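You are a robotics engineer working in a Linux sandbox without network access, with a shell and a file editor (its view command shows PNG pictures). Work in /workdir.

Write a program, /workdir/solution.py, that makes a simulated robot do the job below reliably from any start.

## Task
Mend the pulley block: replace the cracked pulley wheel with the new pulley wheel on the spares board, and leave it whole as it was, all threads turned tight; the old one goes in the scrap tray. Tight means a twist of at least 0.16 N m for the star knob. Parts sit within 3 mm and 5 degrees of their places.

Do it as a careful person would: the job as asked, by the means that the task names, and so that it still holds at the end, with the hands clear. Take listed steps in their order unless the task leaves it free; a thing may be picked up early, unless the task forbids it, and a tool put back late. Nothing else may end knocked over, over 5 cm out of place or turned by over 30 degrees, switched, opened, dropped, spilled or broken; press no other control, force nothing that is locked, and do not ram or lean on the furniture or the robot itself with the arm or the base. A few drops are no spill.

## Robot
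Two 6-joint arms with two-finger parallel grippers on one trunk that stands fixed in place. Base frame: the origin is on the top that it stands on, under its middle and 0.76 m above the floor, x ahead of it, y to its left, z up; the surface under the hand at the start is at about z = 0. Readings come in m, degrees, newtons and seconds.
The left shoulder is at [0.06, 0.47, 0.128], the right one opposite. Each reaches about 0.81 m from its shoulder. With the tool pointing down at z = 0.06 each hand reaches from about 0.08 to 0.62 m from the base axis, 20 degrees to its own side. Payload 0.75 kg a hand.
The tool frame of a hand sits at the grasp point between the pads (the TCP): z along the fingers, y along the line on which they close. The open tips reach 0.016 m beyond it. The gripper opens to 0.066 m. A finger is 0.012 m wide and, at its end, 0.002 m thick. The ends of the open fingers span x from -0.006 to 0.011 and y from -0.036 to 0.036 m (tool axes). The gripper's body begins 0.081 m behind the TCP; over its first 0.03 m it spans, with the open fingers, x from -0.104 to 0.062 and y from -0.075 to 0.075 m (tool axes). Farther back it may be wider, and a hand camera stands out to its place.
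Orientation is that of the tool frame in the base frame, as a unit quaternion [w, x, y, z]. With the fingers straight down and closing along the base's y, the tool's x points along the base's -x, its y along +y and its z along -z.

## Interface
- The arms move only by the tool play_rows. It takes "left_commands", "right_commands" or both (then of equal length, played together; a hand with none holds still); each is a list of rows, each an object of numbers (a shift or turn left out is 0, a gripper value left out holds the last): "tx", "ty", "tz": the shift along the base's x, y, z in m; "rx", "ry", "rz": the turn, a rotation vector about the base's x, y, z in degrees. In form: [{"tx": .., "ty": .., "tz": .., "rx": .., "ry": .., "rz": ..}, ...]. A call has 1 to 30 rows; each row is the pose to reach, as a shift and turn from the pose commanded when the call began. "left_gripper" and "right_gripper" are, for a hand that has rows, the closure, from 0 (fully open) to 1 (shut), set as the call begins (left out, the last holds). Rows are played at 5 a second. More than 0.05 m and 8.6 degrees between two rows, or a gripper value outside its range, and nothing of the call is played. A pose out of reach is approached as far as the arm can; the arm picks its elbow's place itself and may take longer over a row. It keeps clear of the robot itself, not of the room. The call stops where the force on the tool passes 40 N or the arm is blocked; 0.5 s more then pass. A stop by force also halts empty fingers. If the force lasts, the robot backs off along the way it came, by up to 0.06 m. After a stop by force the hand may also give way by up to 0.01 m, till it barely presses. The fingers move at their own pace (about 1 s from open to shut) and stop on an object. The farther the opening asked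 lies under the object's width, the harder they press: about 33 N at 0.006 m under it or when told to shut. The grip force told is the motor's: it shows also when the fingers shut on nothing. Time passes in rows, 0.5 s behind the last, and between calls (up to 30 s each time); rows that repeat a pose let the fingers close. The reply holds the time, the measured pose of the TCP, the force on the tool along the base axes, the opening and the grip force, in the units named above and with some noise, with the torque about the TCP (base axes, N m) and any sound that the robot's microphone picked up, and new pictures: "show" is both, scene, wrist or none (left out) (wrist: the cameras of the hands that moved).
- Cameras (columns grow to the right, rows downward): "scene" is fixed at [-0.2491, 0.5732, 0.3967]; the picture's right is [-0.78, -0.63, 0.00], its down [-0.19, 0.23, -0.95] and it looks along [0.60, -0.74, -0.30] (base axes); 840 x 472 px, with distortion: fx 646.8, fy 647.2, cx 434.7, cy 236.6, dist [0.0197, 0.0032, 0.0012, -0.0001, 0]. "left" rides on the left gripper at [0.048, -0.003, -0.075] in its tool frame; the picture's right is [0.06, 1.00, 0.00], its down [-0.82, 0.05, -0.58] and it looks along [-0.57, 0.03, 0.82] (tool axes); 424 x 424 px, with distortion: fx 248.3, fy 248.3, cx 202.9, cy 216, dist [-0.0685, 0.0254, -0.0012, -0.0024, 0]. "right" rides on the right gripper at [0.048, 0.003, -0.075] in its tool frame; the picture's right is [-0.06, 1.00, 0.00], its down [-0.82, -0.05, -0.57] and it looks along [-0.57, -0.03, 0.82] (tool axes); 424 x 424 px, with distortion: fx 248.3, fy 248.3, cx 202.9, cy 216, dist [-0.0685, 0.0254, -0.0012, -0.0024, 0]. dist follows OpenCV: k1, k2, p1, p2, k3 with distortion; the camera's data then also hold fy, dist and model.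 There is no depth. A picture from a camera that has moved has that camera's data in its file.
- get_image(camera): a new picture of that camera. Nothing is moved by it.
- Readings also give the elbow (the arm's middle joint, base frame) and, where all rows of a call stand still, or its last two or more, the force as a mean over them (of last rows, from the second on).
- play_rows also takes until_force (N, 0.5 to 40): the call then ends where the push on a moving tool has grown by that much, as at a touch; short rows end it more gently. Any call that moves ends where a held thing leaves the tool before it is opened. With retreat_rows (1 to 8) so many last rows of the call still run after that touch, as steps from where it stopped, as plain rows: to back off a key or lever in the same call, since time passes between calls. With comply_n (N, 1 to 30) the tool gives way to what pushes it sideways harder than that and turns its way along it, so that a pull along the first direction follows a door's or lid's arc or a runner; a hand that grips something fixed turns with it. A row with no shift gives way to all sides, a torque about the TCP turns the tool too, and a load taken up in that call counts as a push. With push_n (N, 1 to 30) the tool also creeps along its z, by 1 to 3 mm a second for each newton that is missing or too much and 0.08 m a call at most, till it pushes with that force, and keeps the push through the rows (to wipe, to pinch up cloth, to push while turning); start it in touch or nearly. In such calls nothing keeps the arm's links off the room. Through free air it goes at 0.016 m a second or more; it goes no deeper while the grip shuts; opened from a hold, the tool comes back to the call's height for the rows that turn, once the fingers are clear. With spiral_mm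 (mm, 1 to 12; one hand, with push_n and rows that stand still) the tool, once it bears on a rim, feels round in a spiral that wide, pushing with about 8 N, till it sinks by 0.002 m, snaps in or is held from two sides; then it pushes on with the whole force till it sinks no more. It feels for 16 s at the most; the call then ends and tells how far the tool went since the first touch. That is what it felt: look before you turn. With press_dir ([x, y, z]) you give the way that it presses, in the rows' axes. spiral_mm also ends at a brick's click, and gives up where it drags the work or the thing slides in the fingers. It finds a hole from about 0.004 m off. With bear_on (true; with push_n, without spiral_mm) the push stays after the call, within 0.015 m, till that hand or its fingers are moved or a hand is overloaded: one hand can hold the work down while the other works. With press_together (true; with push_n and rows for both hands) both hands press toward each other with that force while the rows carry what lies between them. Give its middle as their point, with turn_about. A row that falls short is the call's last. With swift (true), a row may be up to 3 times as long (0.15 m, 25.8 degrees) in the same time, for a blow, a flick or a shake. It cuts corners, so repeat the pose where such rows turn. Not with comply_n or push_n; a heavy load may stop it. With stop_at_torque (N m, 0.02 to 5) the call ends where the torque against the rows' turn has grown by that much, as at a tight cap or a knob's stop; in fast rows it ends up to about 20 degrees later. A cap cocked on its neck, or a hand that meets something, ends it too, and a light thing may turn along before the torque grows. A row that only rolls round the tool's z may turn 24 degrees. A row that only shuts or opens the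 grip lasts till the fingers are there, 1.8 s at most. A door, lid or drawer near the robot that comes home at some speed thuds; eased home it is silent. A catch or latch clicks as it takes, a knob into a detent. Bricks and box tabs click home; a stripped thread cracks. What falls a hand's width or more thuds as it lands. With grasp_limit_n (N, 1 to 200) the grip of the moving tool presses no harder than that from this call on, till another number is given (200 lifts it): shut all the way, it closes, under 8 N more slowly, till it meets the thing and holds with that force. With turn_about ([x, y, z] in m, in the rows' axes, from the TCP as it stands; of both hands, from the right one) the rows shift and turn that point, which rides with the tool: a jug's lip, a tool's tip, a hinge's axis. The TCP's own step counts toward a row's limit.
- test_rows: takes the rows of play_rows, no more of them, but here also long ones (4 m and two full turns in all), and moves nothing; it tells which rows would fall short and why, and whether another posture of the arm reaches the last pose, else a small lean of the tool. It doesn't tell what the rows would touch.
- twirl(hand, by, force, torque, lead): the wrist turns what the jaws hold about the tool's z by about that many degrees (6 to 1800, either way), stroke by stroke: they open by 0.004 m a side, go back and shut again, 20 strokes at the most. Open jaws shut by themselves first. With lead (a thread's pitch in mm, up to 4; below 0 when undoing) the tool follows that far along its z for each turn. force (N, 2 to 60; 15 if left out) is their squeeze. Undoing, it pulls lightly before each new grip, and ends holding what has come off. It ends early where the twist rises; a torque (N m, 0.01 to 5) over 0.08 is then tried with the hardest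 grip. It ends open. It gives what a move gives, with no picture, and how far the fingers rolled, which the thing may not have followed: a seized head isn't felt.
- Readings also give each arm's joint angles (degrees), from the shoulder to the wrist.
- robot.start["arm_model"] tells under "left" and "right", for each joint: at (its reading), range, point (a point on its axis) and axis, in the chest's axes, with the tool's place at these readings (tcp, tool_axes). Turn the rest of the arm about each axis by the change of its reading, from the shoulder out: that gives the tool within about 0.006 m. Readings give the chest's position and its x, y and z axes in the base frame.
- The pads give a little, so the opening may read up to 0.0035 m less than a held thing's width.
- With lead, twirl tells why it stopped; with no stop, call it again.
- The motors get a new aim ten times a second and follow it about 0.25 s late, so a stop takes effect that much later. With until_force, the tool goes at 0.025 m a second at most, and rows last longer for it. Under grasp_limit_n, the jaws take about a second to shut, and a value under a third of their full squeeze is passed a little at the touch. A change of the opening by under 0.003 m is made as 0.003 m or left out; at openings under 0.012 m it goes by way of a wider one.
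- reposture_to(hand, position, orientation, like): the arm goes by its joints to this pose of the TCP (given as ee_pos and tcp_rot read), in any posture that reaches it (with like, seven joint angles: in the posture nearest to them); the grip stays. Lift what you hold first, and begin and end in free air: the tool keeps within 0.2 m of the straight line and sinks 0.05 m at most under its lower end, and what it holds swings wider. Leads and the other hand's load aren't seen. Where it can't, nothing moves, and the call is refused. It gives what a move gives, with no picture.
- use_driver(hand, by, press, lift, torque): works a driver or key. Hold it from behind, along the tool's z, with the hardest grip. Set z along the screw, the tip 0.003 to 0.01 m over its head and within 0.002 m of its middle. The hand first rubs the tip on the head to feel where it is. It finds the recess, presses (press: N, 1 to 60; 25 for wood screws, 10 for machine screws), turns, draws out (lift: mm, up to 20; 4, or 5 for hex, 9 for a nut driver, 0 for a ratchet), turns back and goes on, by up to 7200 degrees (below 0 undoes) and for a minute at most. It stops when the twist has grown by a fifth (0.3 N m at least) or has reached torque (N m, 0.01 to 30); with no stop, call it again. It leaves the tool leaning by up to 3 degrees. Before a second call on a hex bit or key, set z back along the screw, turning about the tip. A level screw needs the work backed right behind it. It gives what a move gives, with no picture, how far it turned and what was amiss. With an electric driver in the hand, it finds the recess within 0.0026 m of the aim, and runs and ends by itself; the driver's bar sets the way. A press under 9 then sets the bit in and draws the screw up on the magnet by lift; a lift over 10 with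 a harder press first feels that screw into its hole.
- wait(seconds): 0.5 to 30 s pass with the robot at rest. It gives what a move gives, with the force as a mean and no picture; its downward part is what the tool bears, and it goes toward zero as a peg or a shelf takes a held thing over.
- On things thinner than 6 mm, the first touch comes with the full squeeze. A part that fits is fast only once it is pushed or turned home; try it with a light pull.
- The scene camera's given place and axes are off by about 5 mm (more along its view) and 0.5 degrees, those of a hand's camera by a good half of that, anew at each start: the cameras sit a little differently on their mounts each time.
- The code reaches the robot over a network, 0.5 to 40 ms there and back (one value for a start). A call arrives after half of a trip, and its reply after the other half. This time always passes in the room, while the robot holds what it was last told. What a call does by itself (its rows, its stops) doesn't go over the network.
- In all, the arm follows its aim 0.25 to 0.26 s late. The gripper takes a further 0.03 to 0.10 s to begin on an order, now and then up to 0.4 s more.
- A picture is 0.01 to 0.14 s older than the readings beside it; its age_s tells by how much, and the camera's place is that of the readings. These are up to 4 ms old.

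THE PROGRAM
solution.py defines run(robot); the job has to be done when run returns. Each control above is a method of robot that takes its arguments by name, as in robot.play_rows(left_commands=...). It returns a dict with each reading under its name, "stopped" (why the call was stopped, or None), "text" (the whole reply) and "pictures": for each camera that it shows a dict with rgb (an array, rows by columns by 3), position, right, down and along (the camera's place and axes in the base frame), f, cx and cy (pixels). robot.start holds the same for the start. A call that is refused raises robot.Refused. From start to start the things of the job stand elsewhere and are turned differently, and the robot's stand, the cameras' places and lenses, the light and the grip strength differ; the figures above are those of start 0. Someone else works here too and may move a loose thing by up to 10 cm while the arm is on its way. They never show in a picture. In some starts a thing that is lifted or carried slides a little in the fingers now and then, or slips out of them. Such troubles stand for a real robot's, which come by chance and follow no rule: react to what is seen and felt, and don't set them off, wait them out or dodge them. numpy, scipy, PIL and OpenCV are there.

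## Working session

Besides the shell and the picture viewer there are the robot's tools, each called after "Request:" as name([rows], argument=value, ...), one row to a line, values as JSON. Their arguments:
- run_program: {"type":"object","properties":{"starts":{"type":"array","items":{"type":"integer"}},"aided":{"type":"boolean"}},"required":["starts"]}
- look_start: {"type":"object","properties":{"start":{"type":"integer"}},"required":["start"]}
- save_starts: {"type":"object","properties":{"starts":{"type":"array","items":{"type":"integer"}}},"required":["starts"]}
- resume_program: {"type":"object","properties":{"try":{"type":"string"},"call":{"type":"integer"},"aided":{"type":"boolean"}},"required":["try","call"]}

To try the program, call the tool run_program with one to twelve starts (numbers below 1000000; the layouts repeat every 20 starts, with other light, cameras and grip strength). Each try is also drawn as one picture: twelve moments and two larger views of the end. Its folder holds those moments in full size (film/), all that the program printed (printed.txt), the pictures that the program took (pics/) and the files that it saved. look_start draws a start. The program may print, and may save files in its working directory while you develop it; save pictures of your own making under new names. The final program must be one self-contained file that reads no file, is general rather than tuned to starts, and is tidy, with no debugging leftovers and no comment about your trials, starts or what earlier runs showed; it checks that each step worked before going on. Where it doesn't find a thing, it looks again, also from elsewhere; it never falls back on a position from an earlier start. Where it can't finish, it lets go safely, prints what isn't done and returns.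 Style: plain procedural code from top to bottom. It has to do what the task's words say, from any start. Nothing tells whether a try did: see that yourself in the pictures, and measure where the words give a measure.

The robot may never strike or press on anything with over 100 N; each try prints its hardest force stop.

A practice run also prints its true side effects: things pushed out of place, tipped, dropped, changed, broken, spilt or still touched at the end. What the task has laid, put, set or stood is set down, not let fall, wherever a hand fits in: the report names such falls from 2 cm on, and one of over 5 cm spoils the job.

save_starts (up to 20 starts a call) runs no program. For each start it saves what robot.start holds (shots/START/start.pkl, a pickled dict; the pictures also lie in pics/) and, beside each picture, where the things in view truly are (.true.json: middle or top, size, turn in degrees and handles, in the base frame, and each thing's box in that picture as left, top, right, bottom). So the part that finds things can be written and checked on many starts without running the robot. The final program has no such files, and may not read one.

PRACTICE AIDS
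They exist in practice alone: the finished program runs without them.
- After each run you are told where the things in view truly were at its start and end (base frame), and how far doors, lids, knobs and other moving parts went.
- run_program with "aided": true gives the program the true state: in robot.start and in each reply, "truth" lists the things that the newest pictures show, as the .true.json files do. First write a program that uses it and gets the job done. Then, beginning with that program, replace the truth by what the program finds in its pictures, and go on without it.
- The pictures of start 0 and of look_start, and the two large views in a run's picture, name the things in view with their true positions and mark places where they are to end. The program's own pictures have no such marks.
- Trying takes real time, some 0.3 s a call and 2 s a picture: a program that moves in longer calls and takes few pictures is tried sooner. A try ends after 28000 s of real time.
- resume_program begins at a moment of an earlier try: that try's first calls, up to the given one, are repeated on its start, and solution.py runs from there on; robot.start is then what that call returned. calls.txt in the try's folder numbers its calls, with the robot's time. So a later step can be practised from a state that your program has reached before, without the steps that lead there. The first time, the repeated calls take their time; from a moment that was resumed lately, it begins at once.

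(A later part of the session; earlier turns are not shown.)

Request:
run_program(starts=[12], aided=true)

```text
start 12: the program ran to its end; ended at 112 s after 439 calls; force stops 0; side effects: none; picture: runs/036_start12/film.png
truly, at the start (base frame, m): pulley bracket middle [0.214, -0.17, 0.038], turned -61.0 degrees; pulley wheel middle [0.189, -0.126, 0.031], turned -61.0 degrees; nylon washer middle [0.189, -0.126, 0.062], turned -61.0 degrees; pulley wheel middle [0.233, -0.457, 0.019], turned -66.0 degrees; nylon washer middle [0.238, -0.214, 0.062], turned -61.0 degrees; cover plate middle [0.214, -0.17, 0.054], turned -61.0 degrees; star knob middle [0.189, -0.126, 0.079], turned -61.0 degrees; star knob middle [0.238, -0.214, 0.079], turned -61.0 degrees; cracked pulley wheel middle [0.238, -0.214, 0.031], turned -61.0 degrees; scrap top [0.207, 0.116, 0.004], turned -118.0 degrees; table box left latch middle [0.287, -0.577, 0.119], turned to 148.0 degrees (shut 0.0, open 150.0); shorts middle [0.489, 0.509, 0.01], its own corners (two of the hem, then the upper outer ends) [[0.227, 0.606, 0.002], [0.277, 0.375, 0.002], [0.742, 0.438, 0.014], [0.687, 0.636, 0.002]], the middle of its top edge [0.722, 0.519, 0.006], 49% lying open; sports vest middle [0.47, 0.607, 0.037], its own corners (two of the hem, then the upper outer ends) [[0.264, 0.647, 0.002], [0.693, 0.584, 0.009], [0.564, 0.615, 0.041], [0.338, 0.648, 0.04]], the middle of its top edge [0.446, 0.621, 0.072], 30% lying open; spares board middle [0.259, -0.486, 0.011], turned -101.0 degrees; tee shirt middle [0.486, 0.31, 0.022], its own corners (two of the hem, then the upper outer ends) [[0.741, 0.196, 0.003], [0.741, 0.358, 0.009], [0.396, 0.405, 0.035], [0.385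, 0.203, 0.046]], the middle of its top edge [0.265, 0.314, 0.008], 34% lying open; storage box middle [0.29, -0.75, 0.08], turned -89.0 degrees
truly, at the end (base frame, m): pulley bracket middle [0.214, -0.17, 0.038], turned -61.0 degrees; pulley wheel middle [0.189, -0.126, 0.031], turned -61.0 degrees; nylon washer middle [0.189, -0.126, 0.062], turned -61.0 degrees; pulley wheel middle [0.233, -0.457, 0.019], turned -66.0 degrees; nylon washer middle [0.238, -0.214, 0.062], turned -61.0 degrees; cover plate middle [0.214, -0.17, 0.054], turned -61.0 degrees; star knob middle [0.189, -0.126, 0.079], turned -61.0 degrees; star knob middle [0.238, -0.214, 0.079], turned -61.0 degrees; cracked pulley wheel middle [0.238, -0.214, 0.031], turned -61.0 degrees; scrap top [0.207, 0.116, 0.004], turned -118.0 degrees; table box left latch middle [0.287, -0.577, 0.119], turned to 148.0 degrees (shut 0.0, open 150.0); shorts middle [0.489, 0.509, 0.01], its own corners (two of the hem, then the upper outer ends) [[0.227, 0.606, 0.002], [0.277, 0.375, 0.002], [0.742, 0.438, 0.014], [0.687, 0.636, 0.002]], the middle of its top edge [0.722, 0.519, 0.006], 49% lying open; sports vest middle [0.47, 0.607, 0.037], its own corners (two of the hem, then the upper outer ends) [[0.264, 0.647, 0.002], [0.693, 0.584, 0.009], [0.564, 0.615, 0.041], [0.338, 0.648, 0.04]], the middle of its top edge [0.446, 0.621, 0.072], 30% lying open; spares board middle [0.259, -0.486, 0.011], turned -101.0 degrees; tee shirt middle [0.486, 0.31, 0.022], its own corners (two of the hem, then the upper outer ends) [[0.741, 0.196, 0.003], [0.741, 0.358, 0.009], [0.396, 0.405, 0.035], [0.385, 0.203, 0.046]], the middle of its top edge [0.265, 0.314, 0.008], 34% lying open; storage box middle [0.29, -0.75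, 0.08], turned -89.0 degrees
truly, parts that move: table box left latch turns from 0 (shut) to 150 (open) degrees: 148 at the start, 148 to 148 on the way, 148 at the end
                                                                                                                                                                                                                                                                                                                                                                                                                                                                                                                                                                                                                                                                                                                                                                                                                                                                                                                                                                                                                                                                                                                                                                                                                                                                                                                                                                                                                                                                                                                                                                                                                                                                                                                                                                                                                                                                                                                                                                                                                                                                                                                                                                                                                                                                                                                  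                                                                                                                                                                                                                                                  
done 
calls 0 real 206 sim 0.0
```

Request:
save_starts(starts=[1000,1001,1002,1003,1004,1005,1006,1007,1008,1009,1010,1011,1012,1013,1014,1015,1016,1017,1018,1019])

```text
shots/1000: start.pkl, pics/000_scene.true.json, pics/000_right.true.json, pics/000_left.true.json
shots/1001: start.pkl, pics/000_scene.true.json, pics/000_right.true.json, pics/000_left.true.json
shots/1002: start.pkl, pics/000_scene.true.json, pics/000_right.true.json, pics/000_left.true.json
shots/1003: start.pkl, pics/000_scene.true.json, pics/000_right.true.json, pics/000_left.true.json
shots/1004: start.pkl, pics/000_scene.true.json, pics/000_right.true.json, pics/000_left.true.json
shots/1005: start.pkl, pics/000_scene.true.json, pics/000_right.true.json, pics/000_left.true.json
shots/1006: start.pkl, pics/000_scene.true.json, pics/000_right.true.json, pics/000_left.true.json
shots/1007: start.pkl, pics/000_scene.true.json, pics/000_right.true.json, pics/000_left.true.json
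shots/1008: start.pkl, pics/000_scene.true.json, pics/000_right.true.json, pics/000_left.true.json
shots/1009: start.pkl, pics/000_scene.true.json, pics/000_right.true.json, pics/000_left.true.json
shots/1010: start.pkl, pics/000_scene.true.json, pics/000_right.true.json, pics/000_left.true.json
shots/1011: start.pkl, pics/000_scene.true.json, pics/000_right.true.json, pics/000_left.true.json
shots/1012: start.pkl, pics/000_scene.true.json, pics/000_right.true.json, pics/000_left.true.json
shots/1013: start.pkl, pics/000_scene.true.json, pics/000_right.true.json, pics/000_left.true.json
shots/1014: start.pkl, pics/000_scene.true.json, pics/000_right.true.json, pics/000_left.true.json
shots/1015: start.pkl, pics/000_scene.true.json, pics/000_right.true.json, pics/000_left.true.json
shots/1016: start.pkl, pics/000_scene.true.json, pics/000_right.true.json, pics/000_left.true.json
shots/1017: start.pkl, pics/000_scene.true.json, pics/000_right.true.json, pics/000_left.true.json
shots/1018: start.pkl, pics/000_scene.true.json, pics/000_right.true.json, pics/000_left.true.json
shots/1019: start.pkl, pics/000_scene.true.json, pics/000_right.true.json, pics/000_left.true.json
```

```bash
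cd /workdir && ls && wc -l src/*.py && cat src/a_geom.py src/b_fit.py
```

```text
__pycache__
mk.sh
my
pics
runs
shots
solution.py
solution_v3_clean.py
src
src_v1
src_v2
src_v3
src_v4
src_v5
start0
  285 src/a_geom.py
  122 src/b_fit.py
  244 src/c_move.py
  137 src/d_block.py
  292 src/e_parts.py
   70 src/f_bench.py
  330 src/g_handle.py
  114 src/h_knob.py
  178 src/z_run.py
 1772 total
"""Mends the pulley block with the right arm.

The hand's camera first measures the block from many sides, which also shows how far the soft arm is from where
it is read. Knobs, washers, cover plate and spacer then come off and are laid on free bench, the cracked wheel
goes into the scrap tray, and the new wheel and all other parts go back on in their order. A part is looked for
anew before each grip and measured in the fingers before it is set down.

Lengths are in metres and angles in degrees. A pose is a 4 x 4 matrix in the base frame, and a part's origin is
the middle of its underside.
"""
import itertools
import types

import cv2
import numpy as np
from scipy.optimize import least_squares
from scipy.spatial.transform import Rotation

MM = 0.001
UP = np.array([0.0, 0.0, 1.0])
JOINTS = [0, 1, 3, 4, 5, 6]  # those of the seven readings that move

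JAW = 0.066  # widest opening of the fingers
TIP = 0.0173  # from the TCP to the fingertips
CARRY = 0.125  # height of the TCP at which a held part clears the block
NEAREST = 0.12  # how near to the shoulder's upright axis the raised hand may stop

# The block, in its own frame: x runs through both studs, z up from the bench.
BASE_HALF = (0.115, 0.045)
BASE_TOP = 0.012
STUD_X = 0.05
STUD_SHOULDER = 0.062
STUD_TOP = 0.076
KNOB_FOOT = 0.0665
PITCH = 0.00125  # of the studs' thread

S = types.SimpleNamespace()  # what the program knows at the moment


class Trouble(Exception):
    """A step did not work and cannot be repeated."""


class Slipped(Trouble):
    """The held part has left the fingers."""


# ---------------------------------------------------------------- geometry

def pose(rot=None, pos=(0, 0, 0)):
    out = np.eye(4)
    if rot is not None:
        out[:3, :3] = rot
    out[:3, 3] = pos
    return out


def turn(vector):
    return cv2.Rodrigues(np.asarray(vector, float))[0]


def yaw(degrees):
    return turn(UP * np.radians(degrees))


def twist(six):
    return pose(turn(six[3:]), six[:3])


def inv(a):
    return pose(a[:3, :3].T, -a[:3, :3].T @ a[:3, 3])


def apply(a, points):
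    return np.asarray(points) @ a[:3, :3].T + a[:3, 3]


def shifted(a, by):
    return pose(a[:3, :3], a[:3, 3] + by)


def at_height(a, z):
    return shifted(a, (z - a[2, 3]) * UP)


def gap(a, b):
    """Shift and turn (base axes) that take pose b to pose a."""
    return np.r_[a[:3, 3] - b[:3, 3], Rotation.from_matrix(a[:3, :3] @ b[:3, :3].T).as_rotvec()]


def norm(v):
    return float(np.linalg.norm(v))


def heading(v):
    return float(np.degrees(np.arctan2(v[1], v[0])))


def wrapped(angle, period=360.0):
    return (angle + period / 2) % period - period / 2


def bearing(a):
    return heading(a[:3, 0])


def upright(position, head):
    return pose(yaw(head), position)


def tilt(a):
    return float(np.degrees(np.arccos(np.clip(a[2, 2], -1, 1))))


def pointing_down(head, lean=0.0):
    """Fingers down, camera facing the given heading; lean swings the fingertips that way."""
    return yaw(head) @ turn([0, -np.radians(lean), 0]) @ np.diag([-1.0, 1.0, -1.0])


def ring(radius, z, x=0.0, y=0.0, count=24):
    a = np.linspace(0, 2 * np.pi, count, endpoint=False)
    return np.c_[x + radius * np.cos(a), y + radius * np.sin(a), np.full(count, z)]


def cylinder(radius, low, high, x=0.0):
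    return np.r_[ring(radius, low, x), ring(radius, high, x)]


def box(half_x, half_y, low, high):
    return np.array([[x, y, z] for x in (-half_x, half_x) for y in (-half_y, half_y) for z in (low, high)])


def from_axis(points, at, half):
    """Level distance of points from a line that runs that far either way along a pose's x."""
    local = apply(inv(upright(at[:3, 3], bearing(at))), points)
    return np.hypot(np.maximum(np.abs(local[..., 0]) - half, 0), local[..., 1])


# ---------------------------------------------------------------- the arm's model

def read_arm_model(start):
    """Keeps the right arm's axes and ranges, in the base frame."""
    model = start["arm_model"]["right"]
    chest = np.array(start["chest position"])
    axes = np.array(model["axis"])[JOINTS]
    S.axes = axes / np.linalg.norm(axes, axis=1)[:, None]
    S.points = np.array(model["point"])[JOINTS] + chest
    S.at = np.array(model["at"])[JOINTS]
    S.limits = np.array(model["range"])[JOINTS]
    S.tool = pose(Rotation.from_matrix(np.array(model["tool_axes"]).T).as_matrix(), model["tcp"] + chest)


def chain(q):
    """Tool pose, joint axes and points on them at the joint angles q."""
    total, axes, points = np.eye(4), [], []
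    for axis, point, angle in zip(S.axes, S.points, np.radians(q - S.at)):
        axes.append(total[:3, :3] @ axis)
        points.append(apply(total, point))
        rot = turn(axis * angle)
        total = total @ pose(rot, point - rot @ point)
    return total @ S.tool, np.array(axes), np.array(points)


def solve_joints(target, q):
    """The joint angles near q at which the model's tool has the given pose."""
    q = np.array(q, float)
    for _ in range(60):
        tool, axes, points = chain(q)
        jac = np.r_[np.cross(axes, tool[:3, 3] - points).T, axes.T]
        step = np.linalg.solve(jac.T @ jac + 1e-6 * np.eye(6), jac.T @ gap(target, tool))
        size = np.abs(step).max()
        q += np.degrees(step) * min(1.0, 0.3 / (size + 1e-12))
        if size < 1e-6:
            break
    return q


def read_pose(reply):
    w, x, y, z = reply["right_tcp_rot"]
    return pose(Rotation.from_quat([x, y, z, w]).as_matrix(), reply["right_ee_pos"])


def read_joints(reply):
    return solve_joints(read_pose(reply), np.array(reply["right_joint angles"])[JOINTS])


def levers(q):
    """The lever on which the hand's weight bends each joint, in metres."""
    tool, axes, points = chain(q)
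    return np.einsum("ij,ij->i", np.cross(apply(tool, [0.01, 0, -0.12]) - points, -UP), axes)


def joint_errors(lever, cal):
    """True joint angles less the read ones: a zero error and a bend under load."""
    return cal[:6] + cal[6:12] * lever


def true_pose(q):
    return chain(q + joint_errors(levers(q), S.cal))[0]


def joints_for(target, near):
    q = solve_joints(target, near)
    return q - joint_errors(levers(q), S.cal)


def outward(point):
    """Heading from the shoulder to a point."""
    return heading(point[:2] - S.points[0, :2])


def from_shoulder(at):
    return norm(at[:2, 3] - S.points[0, :2])


def joints_near(target, near):
    """Joint angles for a true pose, with the wrist's roll inside its range."""
    seed = np.array(near, float)
    seed[0] = outward(target[:3, 3])
    seed[5] = wrapped(seed[0] - heading(-target[:3, 0]))
    return joints_for(target, seed)


def reachable(target):
    """Whether the joints reach a pose, with the gripper's body clear of the arm's own foot."""
    q = joints_near(target, [0, 20, 100, 0, 60, 0])
    inside = (q > S.limits[:, 0] + 4).all() and (q < S.limits[:, 1] - 4).all() and q[2] > 25
    tool = chain(q)[0]
    clear = from_shoulder(tool) > (NEAREST if tool[2, 3] > 0.1 else 0.148 + 0.042 * min(1, abs(q[5]) / 55))
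    return inside and clear and norm(gap(target, true_pose(q))) < 0.005


def first_reachable(targets):
    for target in targets:
        if reachable(target):
            return target
    raise Trouble("a place lies out of the arm's reach")


def camera_mount(cal):
    return S.nominal_mount @ twist(np.r_[cal[12:15] * MM, np.radians(cal[15:18])])


# ---------------------------------------------------------------- pictures

def camera_of(pic):
    return true_pose(pic["q"]) @ camera_mount(S.cal)


def project(pic, points):
    """Pixels of points given in the camera's frame."""
    z = np.maximum(points[..., 2], 1e-3)
    x, y = points[..., 0] / z, points[..., 1] / z
    k1, k2, p1, p2, k3 = pic["dist"]
    r = np.minimum(x * x + y * y, 2.5)
    g = 1 + r * (k1 + r * (k2 + r * k3))
    return np.stack([pic["f"] * (x * g + 2 * p1 * x * y + p2 * (r + 2 * x * x)) + pic["cx"],
                     pic["fy"] * (y * g + p1 * (r + 2 * y * y) + 2 * p2 * x * y) + pic["cy"]], -1)


def rays(pic, pixels):
    matrix = np.array([[pic["f"], 0, pic["cx"]], [0, pic["fy"], pic["cy"]], [0, 0, 1]])
    flat = cv2.undistortPoints(np.asarray(pixels, float).reshape(-1, 1, 2), matrix, np.array(pic["dist"]))
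    return np.c_[flat[:, 0], np.ones(len(flat))]


def on_plane(pic, pixels, z):
    camera = camera_of(pic)
    ray = rays(pic, pixels) @ camera[:3, :3].T
    return camera[:3, 3] + ray * ((z - camera[2, 3]) / np.minimum(ray[:, 2], -1e-3))[:, None]


def sample(image, pixels, fill=None):
    maps = np.clip(pixels, -99, 9999).astype(np.float32).reshape(len(pixels), -1, 2)
    border = cv2.BORDER_REPLICATE if fill is None else cv2.BORDER_CONSTANT
    out = cv2.remap(image, maps, None, cv2.INTER_LINEAR, borderMode=border, borderValue=fill or 0)
    return out.reshape(pixels.shape[:-1] + image.shape[2:])


def paint(mask, pic, points):
    """Marks the outline of a convex body, given by points in the camera's frame."""
    points = points[points[:, 2] > 0.005]
    if len(points) > 2:
        pixels = np.clip(project(pic, points), -3000, 3000)
        cv2.fillConvexPoly(mask, cv2.convexHull(np.round(pixels).astype(np.int32)), 1)


# ---------------------------------------------------------------- outlines

# One finger in the tool's frame, with y counted outward from its pad.
FINGER = np.array([[9, 0, 16], [-1, 0, 16], [9, 2, 16], [-1, 2, 16], [-7, 1, -21], [11.5, 1, -21], [11, 20, -21],
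                   [-7, 20, -21], [-13, 2, -70], [13, 2, -70], [13, 50, -35], [13, 40, -70]]) * MM
FINGER_SLIDE = np.array([[x, y, z] for x in (-12, 15) for y in (22, 75) for z in (-36, -60)]) * MM


def hidden(pic, bodies=()):
    """Mask of what the fingers and the given convex bodies (points in the base frame) cover."""
    mask = np.zeros(pic["rgb"].shape[:2], np.uint8)
    from_tool = inv(camera_mount(S.cal))
    for side in (1, -1):
        for shape in (FINGER, FINGER_SLIDE):
            paint(mask, pic, apply(from_tool, (shape + [0, pic["opening"] / 2, 0]) * [1, side, 1]))
    from_base = inv(camera_of(pic))
    for body in bodies:
        paint(mask, pic, apply(from_base, body))
    mask[[0, -1]] = 1
    mask[:, [0, -1]] = 1
    return cv2.dilate(mask, np.ones((3, 3), np.uint8))


def edges(points, along, side, foot=None):
    """Rows of an outline: point, direction, outward side, and the height at which the edge shows
    when its wall faces the camera."""
    return np.c_[points, along, side, points[:, 2] if foot is None else np.full(len(points), foot)]


def edge_line(a, b, count, side, foot=None):
    a, b = np.array(a, float), np.array(b, float)
    points = a + np.linspace(0, 1, count)[:, None] * (b - a)
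    return edges(points, np.tile((b - a) / norm(b - a), (count, 1)), np.tile(side, (count, 1)), foot)


def edge_ring(radius, z, count, x=0.0, y=0.0, foot=None):
    out = ring(1.0, 0.0, count=count)
    return edges(ring(radius, z, x, y, count), np.cross(UP, out), out, foot)


def edge_box(half_x, half_y, z, step, corner, foot=None):
    """A rectangle with round corners."""
    x, y = half_x - corner, half_y - corner
    pieces = []
    for s in (1, -1):
        pieces.append(edge_line([-x, s * half_y, z], [x, s * half_y, z], int(2 * x / step), [0, s, 0], foot))
        pieces.append(edge_line([s * half_x, -y, z], [s * half_x, y, z], int(3 * y / step), [s, 0, 0], foot))
        for t in (1, -1):
            arc = edge_ring(corner, z, 4 * int(2 * corner / step + 1), s * x, t * y, foot)
            pieces.append(arc[(s * arc[:, 6] > 0.1) & (t * arc[:, 7] > 0.1)])
    return np.concatenate(pieces)


def facing(outline, eye):
    """The points of an outline as they show from one or many places given in its own frame."""
    toward = ((eye[..., None, :] - outline[:, :3]) * outline[:, 6:9]).sum(-1) > 0
    return outline[:, :3] + (toward * (outline[:, 9] - outline[:, 2]))[..., None] * UP


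def measure_edges(view, seen, outline, reach, contrast):
    """Looks across the projected outline for the steepest change of a colour image, or for the
    steepest outward rise of a grey one."""
    pic, image, mask = view
    points = facing(outline, inv(seen)[:3, 3])
    pixels = project(pic, apply(seen, points))
    along = project(pic, apply(seen, points + 1e-4 * outline[:, 3:6])) - pixels
    across = project(pic, apply(seen, points + 1e-4 * outline[:, 6:9])) - pixels
    normal = np.c_[along[:, 1], -along[:, 0]] / (np.linalg.norm(along, axis=1)[:, None] + 1e-12)
    normal *= np.where((normal * across).sum(1) < 0, -1, 1)[:, None]
    steps = np.arange(-reach - 1, reach + 1.01, 0.25)
    lines = pixels[:, None] + steps[None, :, None] * normal[:, None]
    profile = sample(image, lines)
    rise = profile[:, 6:] - profile[:, :-6]
    if rise.ndim == 3:
        rise = np.linalg.norm(rise, axis=2)
    rise[sample(mask, lines[:, 3:-3], fill=1) > 0] = 0
    steps, rows = steps[3:-3], np.arange(len(outline))
    best = np.clip((rise * (1 - 0.5 * (steps / (reach + 1)) ** 2)).argmax(1), 1, len(steps) - 2)
    before, peak, after = rise[rows, best - 1], rise[rows, best], rise[rows, best + 1]
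    offset = steps[best] + 0.125 * np.clip((before - after) / np.minimum(before - 2 * peak + after, -1e-6), -4, 4)
    visible = sample(mask, pixels, fill=1) == 0
    found = visible & (peak > contrast) & (np.minimum(before, after) > 0) & (np.abs(offset) < reach)
    return points[found], (pixels + offset[:, None] * normal)[found], normal[found], int(visible.sum())


def fit_outline(view, outline, guess, spread, reaches, contrast=5):
    """Fits a thing's pose to the edges in a view: a picture, the image to search and a mask.

    spread says how far (mm and degrees, in the thing's axes) the pose may be off the guess.
    """
    spread = np.r_[np.array(spread[:3]) * MM, np.radians(spread[3:])]
    seen, six = inv(camera_of(view[0])) @ guess, np.zeros(6)
    for reach in reaches:
        points, goal, normal, visible = measure_edges(view, seen @ twist(six), outline, reach, contrast)

        def misfit(x):
            return ((project(view[0], apply(seen @ twist(x), points)) - goal) * normal).sum(1)

        for _ in range(4):
            miss = misfit(six)
            jac = np.stack([(misfit(six + 1e-6 * e) - miss) / 1e-6 for e in np.eye(6)], 1)
            scale = max(0.4, reach / 4)
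            weight = 1 / (1 + (miss / scale) ** 2) / (2 * scale) ** 2
            info = (jac * weight[:, None]).T @ jac
            six -= np.linalg.solve(info + np.diag(spread ** -2), jac.T @ (weight * miss) + six / spread ** 2)
    good = int((np.abs(misfit(six)) < 0.8).sum())
    return types.SimpleNamespace(at=guess @ twist(six), info=info, good=good, share=good / max(1, visible))


def smooth(pic):
    return cv2.GaussianBlur(pic["rgb"].astype(np.float32), (0, 0), 0.9)


def colours(pic):
    """The picture, with its dark tones lifted."""
    return cv2.GaussianBlur(np.sqrt(pic["rgb"].astype(np.float32) * 255), (0, 0), 0.6)


def brightness(pic):
    return cv2.GaussianBlur(pic["rgb"][..., 0].astype(np.float32), (0, 0), 0.6)
```

```bash
cd /workdir && cat src/c_move.py src/d_block.py
```

```text
# ---------------------------------------------------------------- moving

PRELOAD = np.array([0.5, 0.5, 0.8, 0.7, 0.8, 0.7])  # run-up of each joint before a fine stop, degrees


def note(reply):
    """Takes in a reply, and checks that a held part is still between the pads."""
    S.reply, S.q = reply, read_joints(reply)
    S.stopped = bool(reply["stopped"]) or "out of reach" in reply["text"]
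    if S.stopped:
        restart_aim()
    if S.held and opening() < S.held.kind.width - 0.008:
        raise Slipped("the %s has slipped" % S.held.kind.name)


def hand():
    return true_pose(S.q)


def opening():
    return S.reply["right_finger_gap"]


def row_of(six):
    return dict(zip(("tx", "ty", "tz", "rx", "ry", "rz"), map(float, np.r_[six[:3], np.degrees(six[3:])])))


def lag_terms(q, sides):
    """How far the aim must lead the joints is these terms times S.lag: each joint's sag, its friction
    on the side that it came from, and the offset (mm, degrees) of the robot's aim from ours."""
    tool, axes, points = chain(q)
    back = np.linalg.pinv(np.r_[np.cross(axes, tool[:3, 3] - points).T, axes.T], 1e-3)
    return np.c_[np.eye(6), np.diag(sides), np.degrees(back[:, :3]) * MM, back[:, 3:] @ tool[:3, :3]]


def learn_lag():
    """One step of a Kalman filter, after the arm has come to rest in free air."""
    terms = lag_terms(S.q, S.sides)
    gain = S.lag_cover @ terms.T @ np.linalg.inv(terms @ S.lag_cover @ terms.T + np.eye(6) * 0.13 ** 2)
    S.lag = S.lag + gain @ np.clip(S.aim - S.q - terms @ S.lag, -1.5, 1.5)
    S.lag_cover = S.lag_cover - gain @ terms @ S.lag_cover


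def doubt_lag(sag):
    S.lag_cover = S.lag_cover + np.diag(np.r_[sag * np.array([0.4, 1, 1, 0.4, 0.6, 0.4]), [sag / 8] * 6, [0] * 6] ** 2)


def restart_aim():
    """After a stop the robot aims at where the hand stands."""
    S.goal, S.aim, S.sides = S.q.copy(), S.q.copy(), np.zeros(6)
    S.lag[12:] = 0
    S.lag_cover[12:], S.lag_cover[:, 12:] = 0, 0
    S.lag_cover[12:, 12:] = np.diag([3, 3, 4, 0.7, 0.7, 0.5]) ** 2
    doubt_lag(0.3)


def play(path, free=True, **options):
    """Plays a path of joint angles. Returns False if the robot stopped it."""
    doubt_lag(0.08 + 0.01 * min(15, np.abs(path[-1] - S.goal)[1:5].max()))
    aims = [S.aim]
    for q in path:
        S.sides = np.clip(S.sides + (q - S.goal) / 0.08, -1, 1)
        S.goal = q
        last, aim = aims[-1], q + lag_terms(q, S.sides) @ S.lag
        step = gap(chain(aim)[0], chain(last)[0])
        rolls_only = np.abs(aim - last)[:5].max() < 0.6
        count = int(max(norm(step[:3]) / 0.045, np.degrees(norm(step[3:])) / (23.5 if rolls_only else 8))) + 1
        aims += [last + (aim - last) * (k + 1) / count for k in range(count)]
    aims = aims[1:]
    while aims:
        batch, aims = aims[:30], aims[30:]
        first = chain(S.aim)[0]
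        reply = S.robot.play_rows(right_commands=[row_of(gap(chain(a)[0], first)) for a in batch], **options)
        S.aim = batch[-1]
        note(reply)
        if S.stopped:
            return False
    if free:
        learn_lag()
    return True


def within_reach(goal, near):
    """Joint angles for a pose on the way: kept off the shoulder, and drawn in where the elbow would straighten."""
    for pull in np.arange(0, 0.08, 0.003) + min(0, from_shoulder(goal) - NEAREST + 0.015):
        nearer = shifted(goal, -pull * yaw(outward(goal[:3, 3]))[:, 0])
        q = joints_for(nearer, near)
        if q[2] > 20 and norm(gap(nearer, true_pose(q))) < 0.02:
            return q
    raise Trouble("the way leads out of the arm's reach")


def line(start, target, step=0.025, ease=True):
    """Joint angles along a straight way from the joint angles start to a true pose."""
    first = true_pose(start)
    way = gap(target, first)
    roll = joints_near(target, start)[5] - start[5]
    swing = np.radians(wrapped(heading(-target[:3, 0]) - heading(-first[:3, 0])))
    needed = np.radians(outward(target[:3, 3]) - outward(first[:3, 3]) - roll)
    swing += 2 * np.pi * np.round((needed - swing) / (2 * np.pi))
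    rest = Rotation.from_matrix(turn(-swing * UP) @ target[:3, :3] @ first[:3, :3].T).as_rotvec()
    count = int(np.ceil(max(norm(way[:3]) / step, np.degrees(np.hypot(swing, norm(rest))) / 5.5, 1)))
    shares = list(np.arange(1, count + 1) / count)
    if ease and norm(way[:3]) / count > 0.004:
        shares = [0.4 / count] + shares[:-1] + [1 - 0.4 / count, 1 - 0.1 / count, 1]
    path, q = [], start
    for share in shares:
        goal = pose(turn(share * swing * UP) @ turn(share * rest) @ first[:3, :3], first[:3, 3] + share * way[:3])
        q = within_reach(goal, q)
        path.append(q)
    return path


def move(*targets, step=0.025, free=True, **options):
    path = [S.goal]
    for target in targets:
        if target is targets[-1] or norm(gap(target, true_pose(path[-1]))) > 0.001:
            path += line(path[-1], target, step)
    return play(path[1:] + [path[-1]], free, **options)


def aimed():
    return true_pose(S.goal)


def beyond_verge(at):
    """How far a pose lies outside the work place, where tall things may stand. Its verge runs by the new wheel."""
    return max(0.0, apply(inv(S.verge), at[:3, 3])[0] - 0.005)


def drawn_in(at):
    """A pose beyond the verge, moved toward the block to where the hand can rise freely."""
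    return shifted(at, -min(beyond_verge(at), 0.04) * S.verge[:3, 0])


def travel(target):
    """Goes to a pose through free air: up, across and down."""
    for height in CARRY + np.array([0, 0.03, 0.06]):
        here, stops = aimed(), []
        if norm(gap(target, here)[:2]) > 0.012 or norm(gap(target, here)[3:]) > 0.3:
            if here[2, 3] < height - 0.004:
                stops += [drawn_in(here), at_height(drawn_in(here), height)]
            if target[2, 3] < height - 0.004:
                stops += [at_height(drawn_in(target), height), drawn_in(target)]
        if move(*stops, target):
            return
    raise Trouble("the arm is blocked")


def creep(z, step=0.0015):
    """Moves straight up or down where the hand may meet something; returns how far it stays short."""
    start = aimed()
    move(at_height(start, z), step=step, free=False)
    return (z - hand()[2, 3]) * np.sign(z - start[2, 3])


def feel_down(z):
    """Lowers the hand a centimetre at a time. Returns False if it meets something on the way."""
    start = aimed()[2, 3]
    return all(creep(stop, 0.003) < 0.005 for stop in np.linspace(start, z, int((start - z) / 0.01) + 2)[1:])


def measure_drag():
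    """The force that the joints' friction alone shows while the hand rises here."""
    creep(aimed()[2, 3] + 0.012, 0.002)
    S.drag = -S.reply["right_ft_force"][2]


def held_back():
    """Whether something holds the rising hand back."""
    return -S.reply["right_ft_force"][2] > S.drag + 6.5


def settle(target, within=0.5 * MM, tries=5):
    """Stops at a pose as closely as the joints allow, with each joint ready to go on downward."""
    if norm(gap(target, aimed())[:3]) > 0.005 or norm(gap(target, aimed())[3:]) > 0.1:
        move(shifted(target, 0.003 * UP))
    for attempt in range(tries):
        q = joints_near(target, S.goal)
        down = np.sign(joints_for(shifted(target, -0.01 * UP), q) - q)
        run_up = PRELOAD * np.array([1, down[1], down[2], -1, down[4], 1])
        play([q - run_up * k for k in (1, 1, 0.7, 0.45, 0.25, 0.1, 0, 0)])
        miss = gap(target, hand())
        near = max(norm(miss[:2]), abs(miss[2]) / 2) < within * (1 + 0.2 * attempt) and norm(miss[3:]) < 0.012
        if near or S.stopped:
            return


def grip(width):
    """Sets the opening; 0 shuts the fingers."""
    for _ in range(3):
        note(S.robot.play_rows(right_commands=[{}] * 3, right_gripper=float(np.clip(1 - width / JAW, 0, 1))))
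        if not S.stopped:
            return


def spin(degrees, rise=0.0, rate=20, **options):
    """Rolls the wrist alone, anticlockwise from above, while the hand rises that far."""
    count = int(abs(degrees) / rate) + 1
    start = S.goal.copy()
    end = joints_for(shifted(true_pose(start), rise * UP), start) if rise else start.copy()
    end[5] = start[5] - degrees
    return play([start + (end - start) * min(1, (k + 1) / count) for k in range(count + 1)], **options)


def measure_friction():
    """Rocks all joints to and fro, so that the filter learns how far each trails its aim."""
    middle, swing = S.goal.copy(), np.array([2.0, 2.5, -2.5, -2.0, 2.5, 2.0])
    for side in (1, -1, 1, -1):
        play([middle + swing * side * k for k in (-0.3, 0.3, 0.7, 0.9, 1, 1)])


def clear_left_arm():
    """The left arm is not needed: it goes to its own side."""
    way = np.array([0.3, 0.42, 0.28]) - S.reply["left_ee_pos"]
    if way[1] > 0:
        count = int(norm(way) / 0.03) + 2
        note(S.robot.play_rows(left_commands=[row_of(np.r_[way * (k + 1) / count, 0, 0, 0]) for k in range(count)]))


def look():
    """A picture from the hand, with the joint angles and the opening that go with it."""
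    note(S.robot.play_rows(right_commands=[{}], show="wrist"))
    return dict(S.reply["pictures"]["right"], q=S.q.copy(), opening=opening())


def start_up(robot):
    """Sets what is known before anything has been seen or felt."""
    S.robot, S.held = robot, None
    read_arm_model(robot.start)
    note(robot.start)
    pic = robot.start["pictures"]["right"]
    axes = Rotation.from_matrix(np.c_[pic["right"], pic["down"], pic["along"]]).as_matrix()
    S.nominal_mount = inv(read_pose(robot.start)) @ pose(axes, pic["position"])
    S.cal = np.zeros(18)
    S.lag = np.r_[np.zeros(6), 0.14, 1.0, 0.45, 0.1, 0.25, 0.22, np.zeros(6)]
    S.lag_cover = np.diag(np.r_[0.2, 1, 1, 0.2, 1, 0.2, 0.06, 0.3, 0.2, 0.06, 0.12, 0.12, np.zeros(6)]) ** 2
    S.views, S.finger_view, S.block = [], None, None
    S.things, S.pics, S.tray = [], [], None
    S.verge = upright([0, -1, 0], -90)
    restart_aim()
    learn_lag()


# ---------------------------------------------------------------- the block and the calibration

# How far the arm's zeros, its bends and the camera's mount may be off.
CAL_SPREAD = np.array([1.5, 1, 1, 3, 3, 3, 0.01, 1.5, 1.5, 5, 5, 0.01, 3, 3, 3, 0.35, 0.35, 0.35])
BASE_OUTLINE = np.concatenate([edge_box(*BASE_HALF, BASE_TOP, 0.005, 0.0124, foot=0)] + [
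    edge_ring(0.0049, BASE_TOP + 0.0006, 12, x, y) for x in (0.101, -0.101) for y in (0.028, -0.028)])
STACK = [box(0.082, 0.019, 0.05, 0.058)] + [
    cylinder(radius, low, high, x) for x in (STUD_X, -STUD_X) for radius, low, high in ((0.03, 0.02, 0.042),
                                                                                         (0.021, 0.06, 0.093))]


def held_body(pic):
    return [apply(true_pose(pic["q"]) @ S.held.hold, S.held.kind.body)] if S.held else []


def fit_block(pic, guess, spread, reaches):
    """Fits the dark base against the brighter bench."""
    view = pic, brightness(pic), hidden(pic, [apply(guess, body) for body in STACK] + held_body(pic))
    return fit_outline(view, BASE_OUTLINE, guess, spread, reaches, 4)


def fit_block_freely(pic, guess):
    for reaches in ((14, 10, 6, 4), (4, 2.5, 2)):
        fit = fit_block(pic, guess, [20, 20, 8, 4, 4, 6], reaches)
        guess = fit.at
    return fit if fit.share > 0.62 and fit.good > 50 else None


def set_block(at):
    S.block = upright(apply(at, [0, 0, 0.05]) * [1, 1, 0], bearing(at))


def add_view(pic, fit):
    """Keeps a sighting of the block for the calibration."""
    cover = np.linalg.inv(fit.info + np.diag([1e2] * 3 + [1.0] * 3)) + np.diag([0.2 * MM] * 3 + [0.001] * 3) ** 2
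    weight = np.linalg.cholesky(np.linalg.inv(cover)).T
    S.views.append((pic["q"], levers(pic["q"]), inv(camera_of(pic)) @ fit.at, weight))


def calibrate():
    """Fits the arm's errors, the camera's mount and the block's place to all sightings."""
    def unpack(x):
        return x[:18] * CAL_SPREAD, upright([x[18] / 100, x[19] / 100, 0], x[20])

    def misfit(x):
        cal, block = unpack(x)
        mount, out = camera_mount(cal), [x[:18]]
        for q, lever, seen, weight in S.views:
            camera = chain(q + joint_errors(lever, cal))[0] @ mount
            miss = weight @ gap(inv(camera @ seen) @ block, np.eye(4))
            out.append(miss / (1 + miss @ miss / 25) ** 0.25)
        if S.finger_view is not None:
            out.append(inv(mount @ S.finger_view)[:3, 3] / (0.3 * MM))
        return np.concatenate(out)

    start = np.r_[S.cal / CAL_SPREAD, S.block[:2, 3] * 100, bearing(S.block)]
    S.cal, S.block = unpack(least_squares(misfit, start, method="lm", max_nfev=200, ftol=1e-4).x)


def fit_fingers(pics):
    """Where the open fingers stand in the camera's view tells how the camera sits on the hand."""
    pad = [0, np.mean([pic["opening"] for pic in pics]) / 2, 0]
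    lines = [([7.5, 0, 16], [0.5, 0, 16], 8, [0, 0, 1]), ([-1.4, 0, 11.8], [-8.7, 0, -32], 16, [-1, 0, 0]),
             ([10, 3.4, 11.8], [10, 25, -5.5], 16, [0, 0.6, 0.8])]
    outline = np.concatenate([edge_line(np.array(a) * MM + pad, np.array(b) * MM + pad, count, side)
                              for a, b, count, side in lines])
    outline = np.r_[outline, outline * [1, -1, 1, 1, -1, 1, 1, -1, 1, 1]]
    image = np.percentile([brightness(pic) for pic in pics], 80, axis=0).astype(np.float32)
    view = pics[0], image, np.zeros(image.shape, np.uint8)
    fit = fit_outline(view, outline, true_pose(pics[0]["q"]), [8, 8, 8, 0.05, 0.05, 0.05], (24, 12, 6, 3, 2), 8)
    if fit.share > 0.6:
        S.finger_view = inv(camera_of(pics[0])) @ fit.at


def spot_block(pic):
    """Two red knobs a stud's distance apart, with the base's outline under them."""
    rgb = smooth(pic)
    red = (rgb[..., 0] - rgb[..., 1:].max(2)) / (rgb[..., 0] + 25) > 0.36
    knobs, fits = [], []
    for contour in cv2.findContours(red.astype(np.uint8), cv2.RETR_EXTERNAL, cv2.CHAIN_APPROX_NONE)[0]:
        middle, sides, _ = cv2.minAreaRect(on_plane(pic, contour[:, 0], 0.085)[:, :2].astype(np.float32))
        if 0.024 < min(sides) and max(sides) < 0.07:
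            knobs.append(np.r_[middle, 0])
    for a, b in itertools.combinations(knobs, 2):
        if abs(norm(a - b) - 2 * STUD_X) < 0.022:
            away = outward((a + b) / 2)
            fits.append(fit_block_freely(pic, upright((a + b) / 2, away + wrapped(heading(a - b) - away, 180))))
    return max((fit for fit in fits if fit and tilt(fit.at) < 14), key=lambda fit: fit.good, default=None)


def look_at(point, head, height, lean=0.0):
    """A picture from that height over the bench, with the point clear of the fingers and what they hold."""
    aside = 0.5 * (height + 0.075) if S.held else 0
    for head, lean in [(head, lean)] + [(outward(point), more) for more in (0, 10, 20, 30, 40)]:
        back = (height + 0.075 - point[2]) * np.tan(np.radians(12 + lean)) - 0.048 + 0.075 * np.sin(np.radians(lean))
        spot = min((point - yaw(head) @ [back, side, 0] for side in (aside, -aside)), key=lambda p: abs(p[0] - 0.25))
        target = pose(pointing_down(head, lean), np.r_[spot[:2], height])
        if reachable(target):
            travel(target)
            break
    return look()


def find_block():
    """Looks over the bench from high up until the block shows."""
    for x, y, head in ((0.26, -0.16, 90), (0.26, -0.28, 90), (0.28, -0.04, 80), (0.3, -0.2, 20), (0.22, -0.36, 60)):
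        pic = look_at(np.array([x, y, 0]), head, 0.27)
        fit = spot_block(pic)
        if fit:
            set_block(fit.at)
            add_view(pic, fit)
            calibrate()
            return
    raise Trouble("the pulley block was not found")


def survey_block():
    """Looks at the block from many sides, and so learns where the hand truly is."""
    pics = []
    axis, away = bearing(S.block), outward(S.block[:3, 3])
    views = [(axis, 0, 0.2, 0), (axis, -0.03, 0.15, 14), (away + 65, 0, 0.17, 0), (away + 120, 0, 0.16, -10),
             (away + 30, 0, 0.16, -12), (away - 40, 0, 0.18, 12), (away - 90, 0, 0.15, 0), (away - 140, 0, 0.17, 0),
             (away - 70, 0, 0.23, -8), (axis, 0.06, 0.135, 0), (axis, -0.05, 0.135, 0)]
    for head, along, height, lean in views:
        pic = look_at(apply(S.block, [along, 0, 0.03]), head, height, lean)
        pics.append(pic)
        fit = fit_block_freely(pic, S.block) or spot_block(pic)
        if fit:
            add_view(pic, fit)
            calibrate()
    if len(S.views) < 7:
        raise Trouble("the pulley block could not be measured")
    fit_fingers(pics)
    calibrate()
    return pics
```

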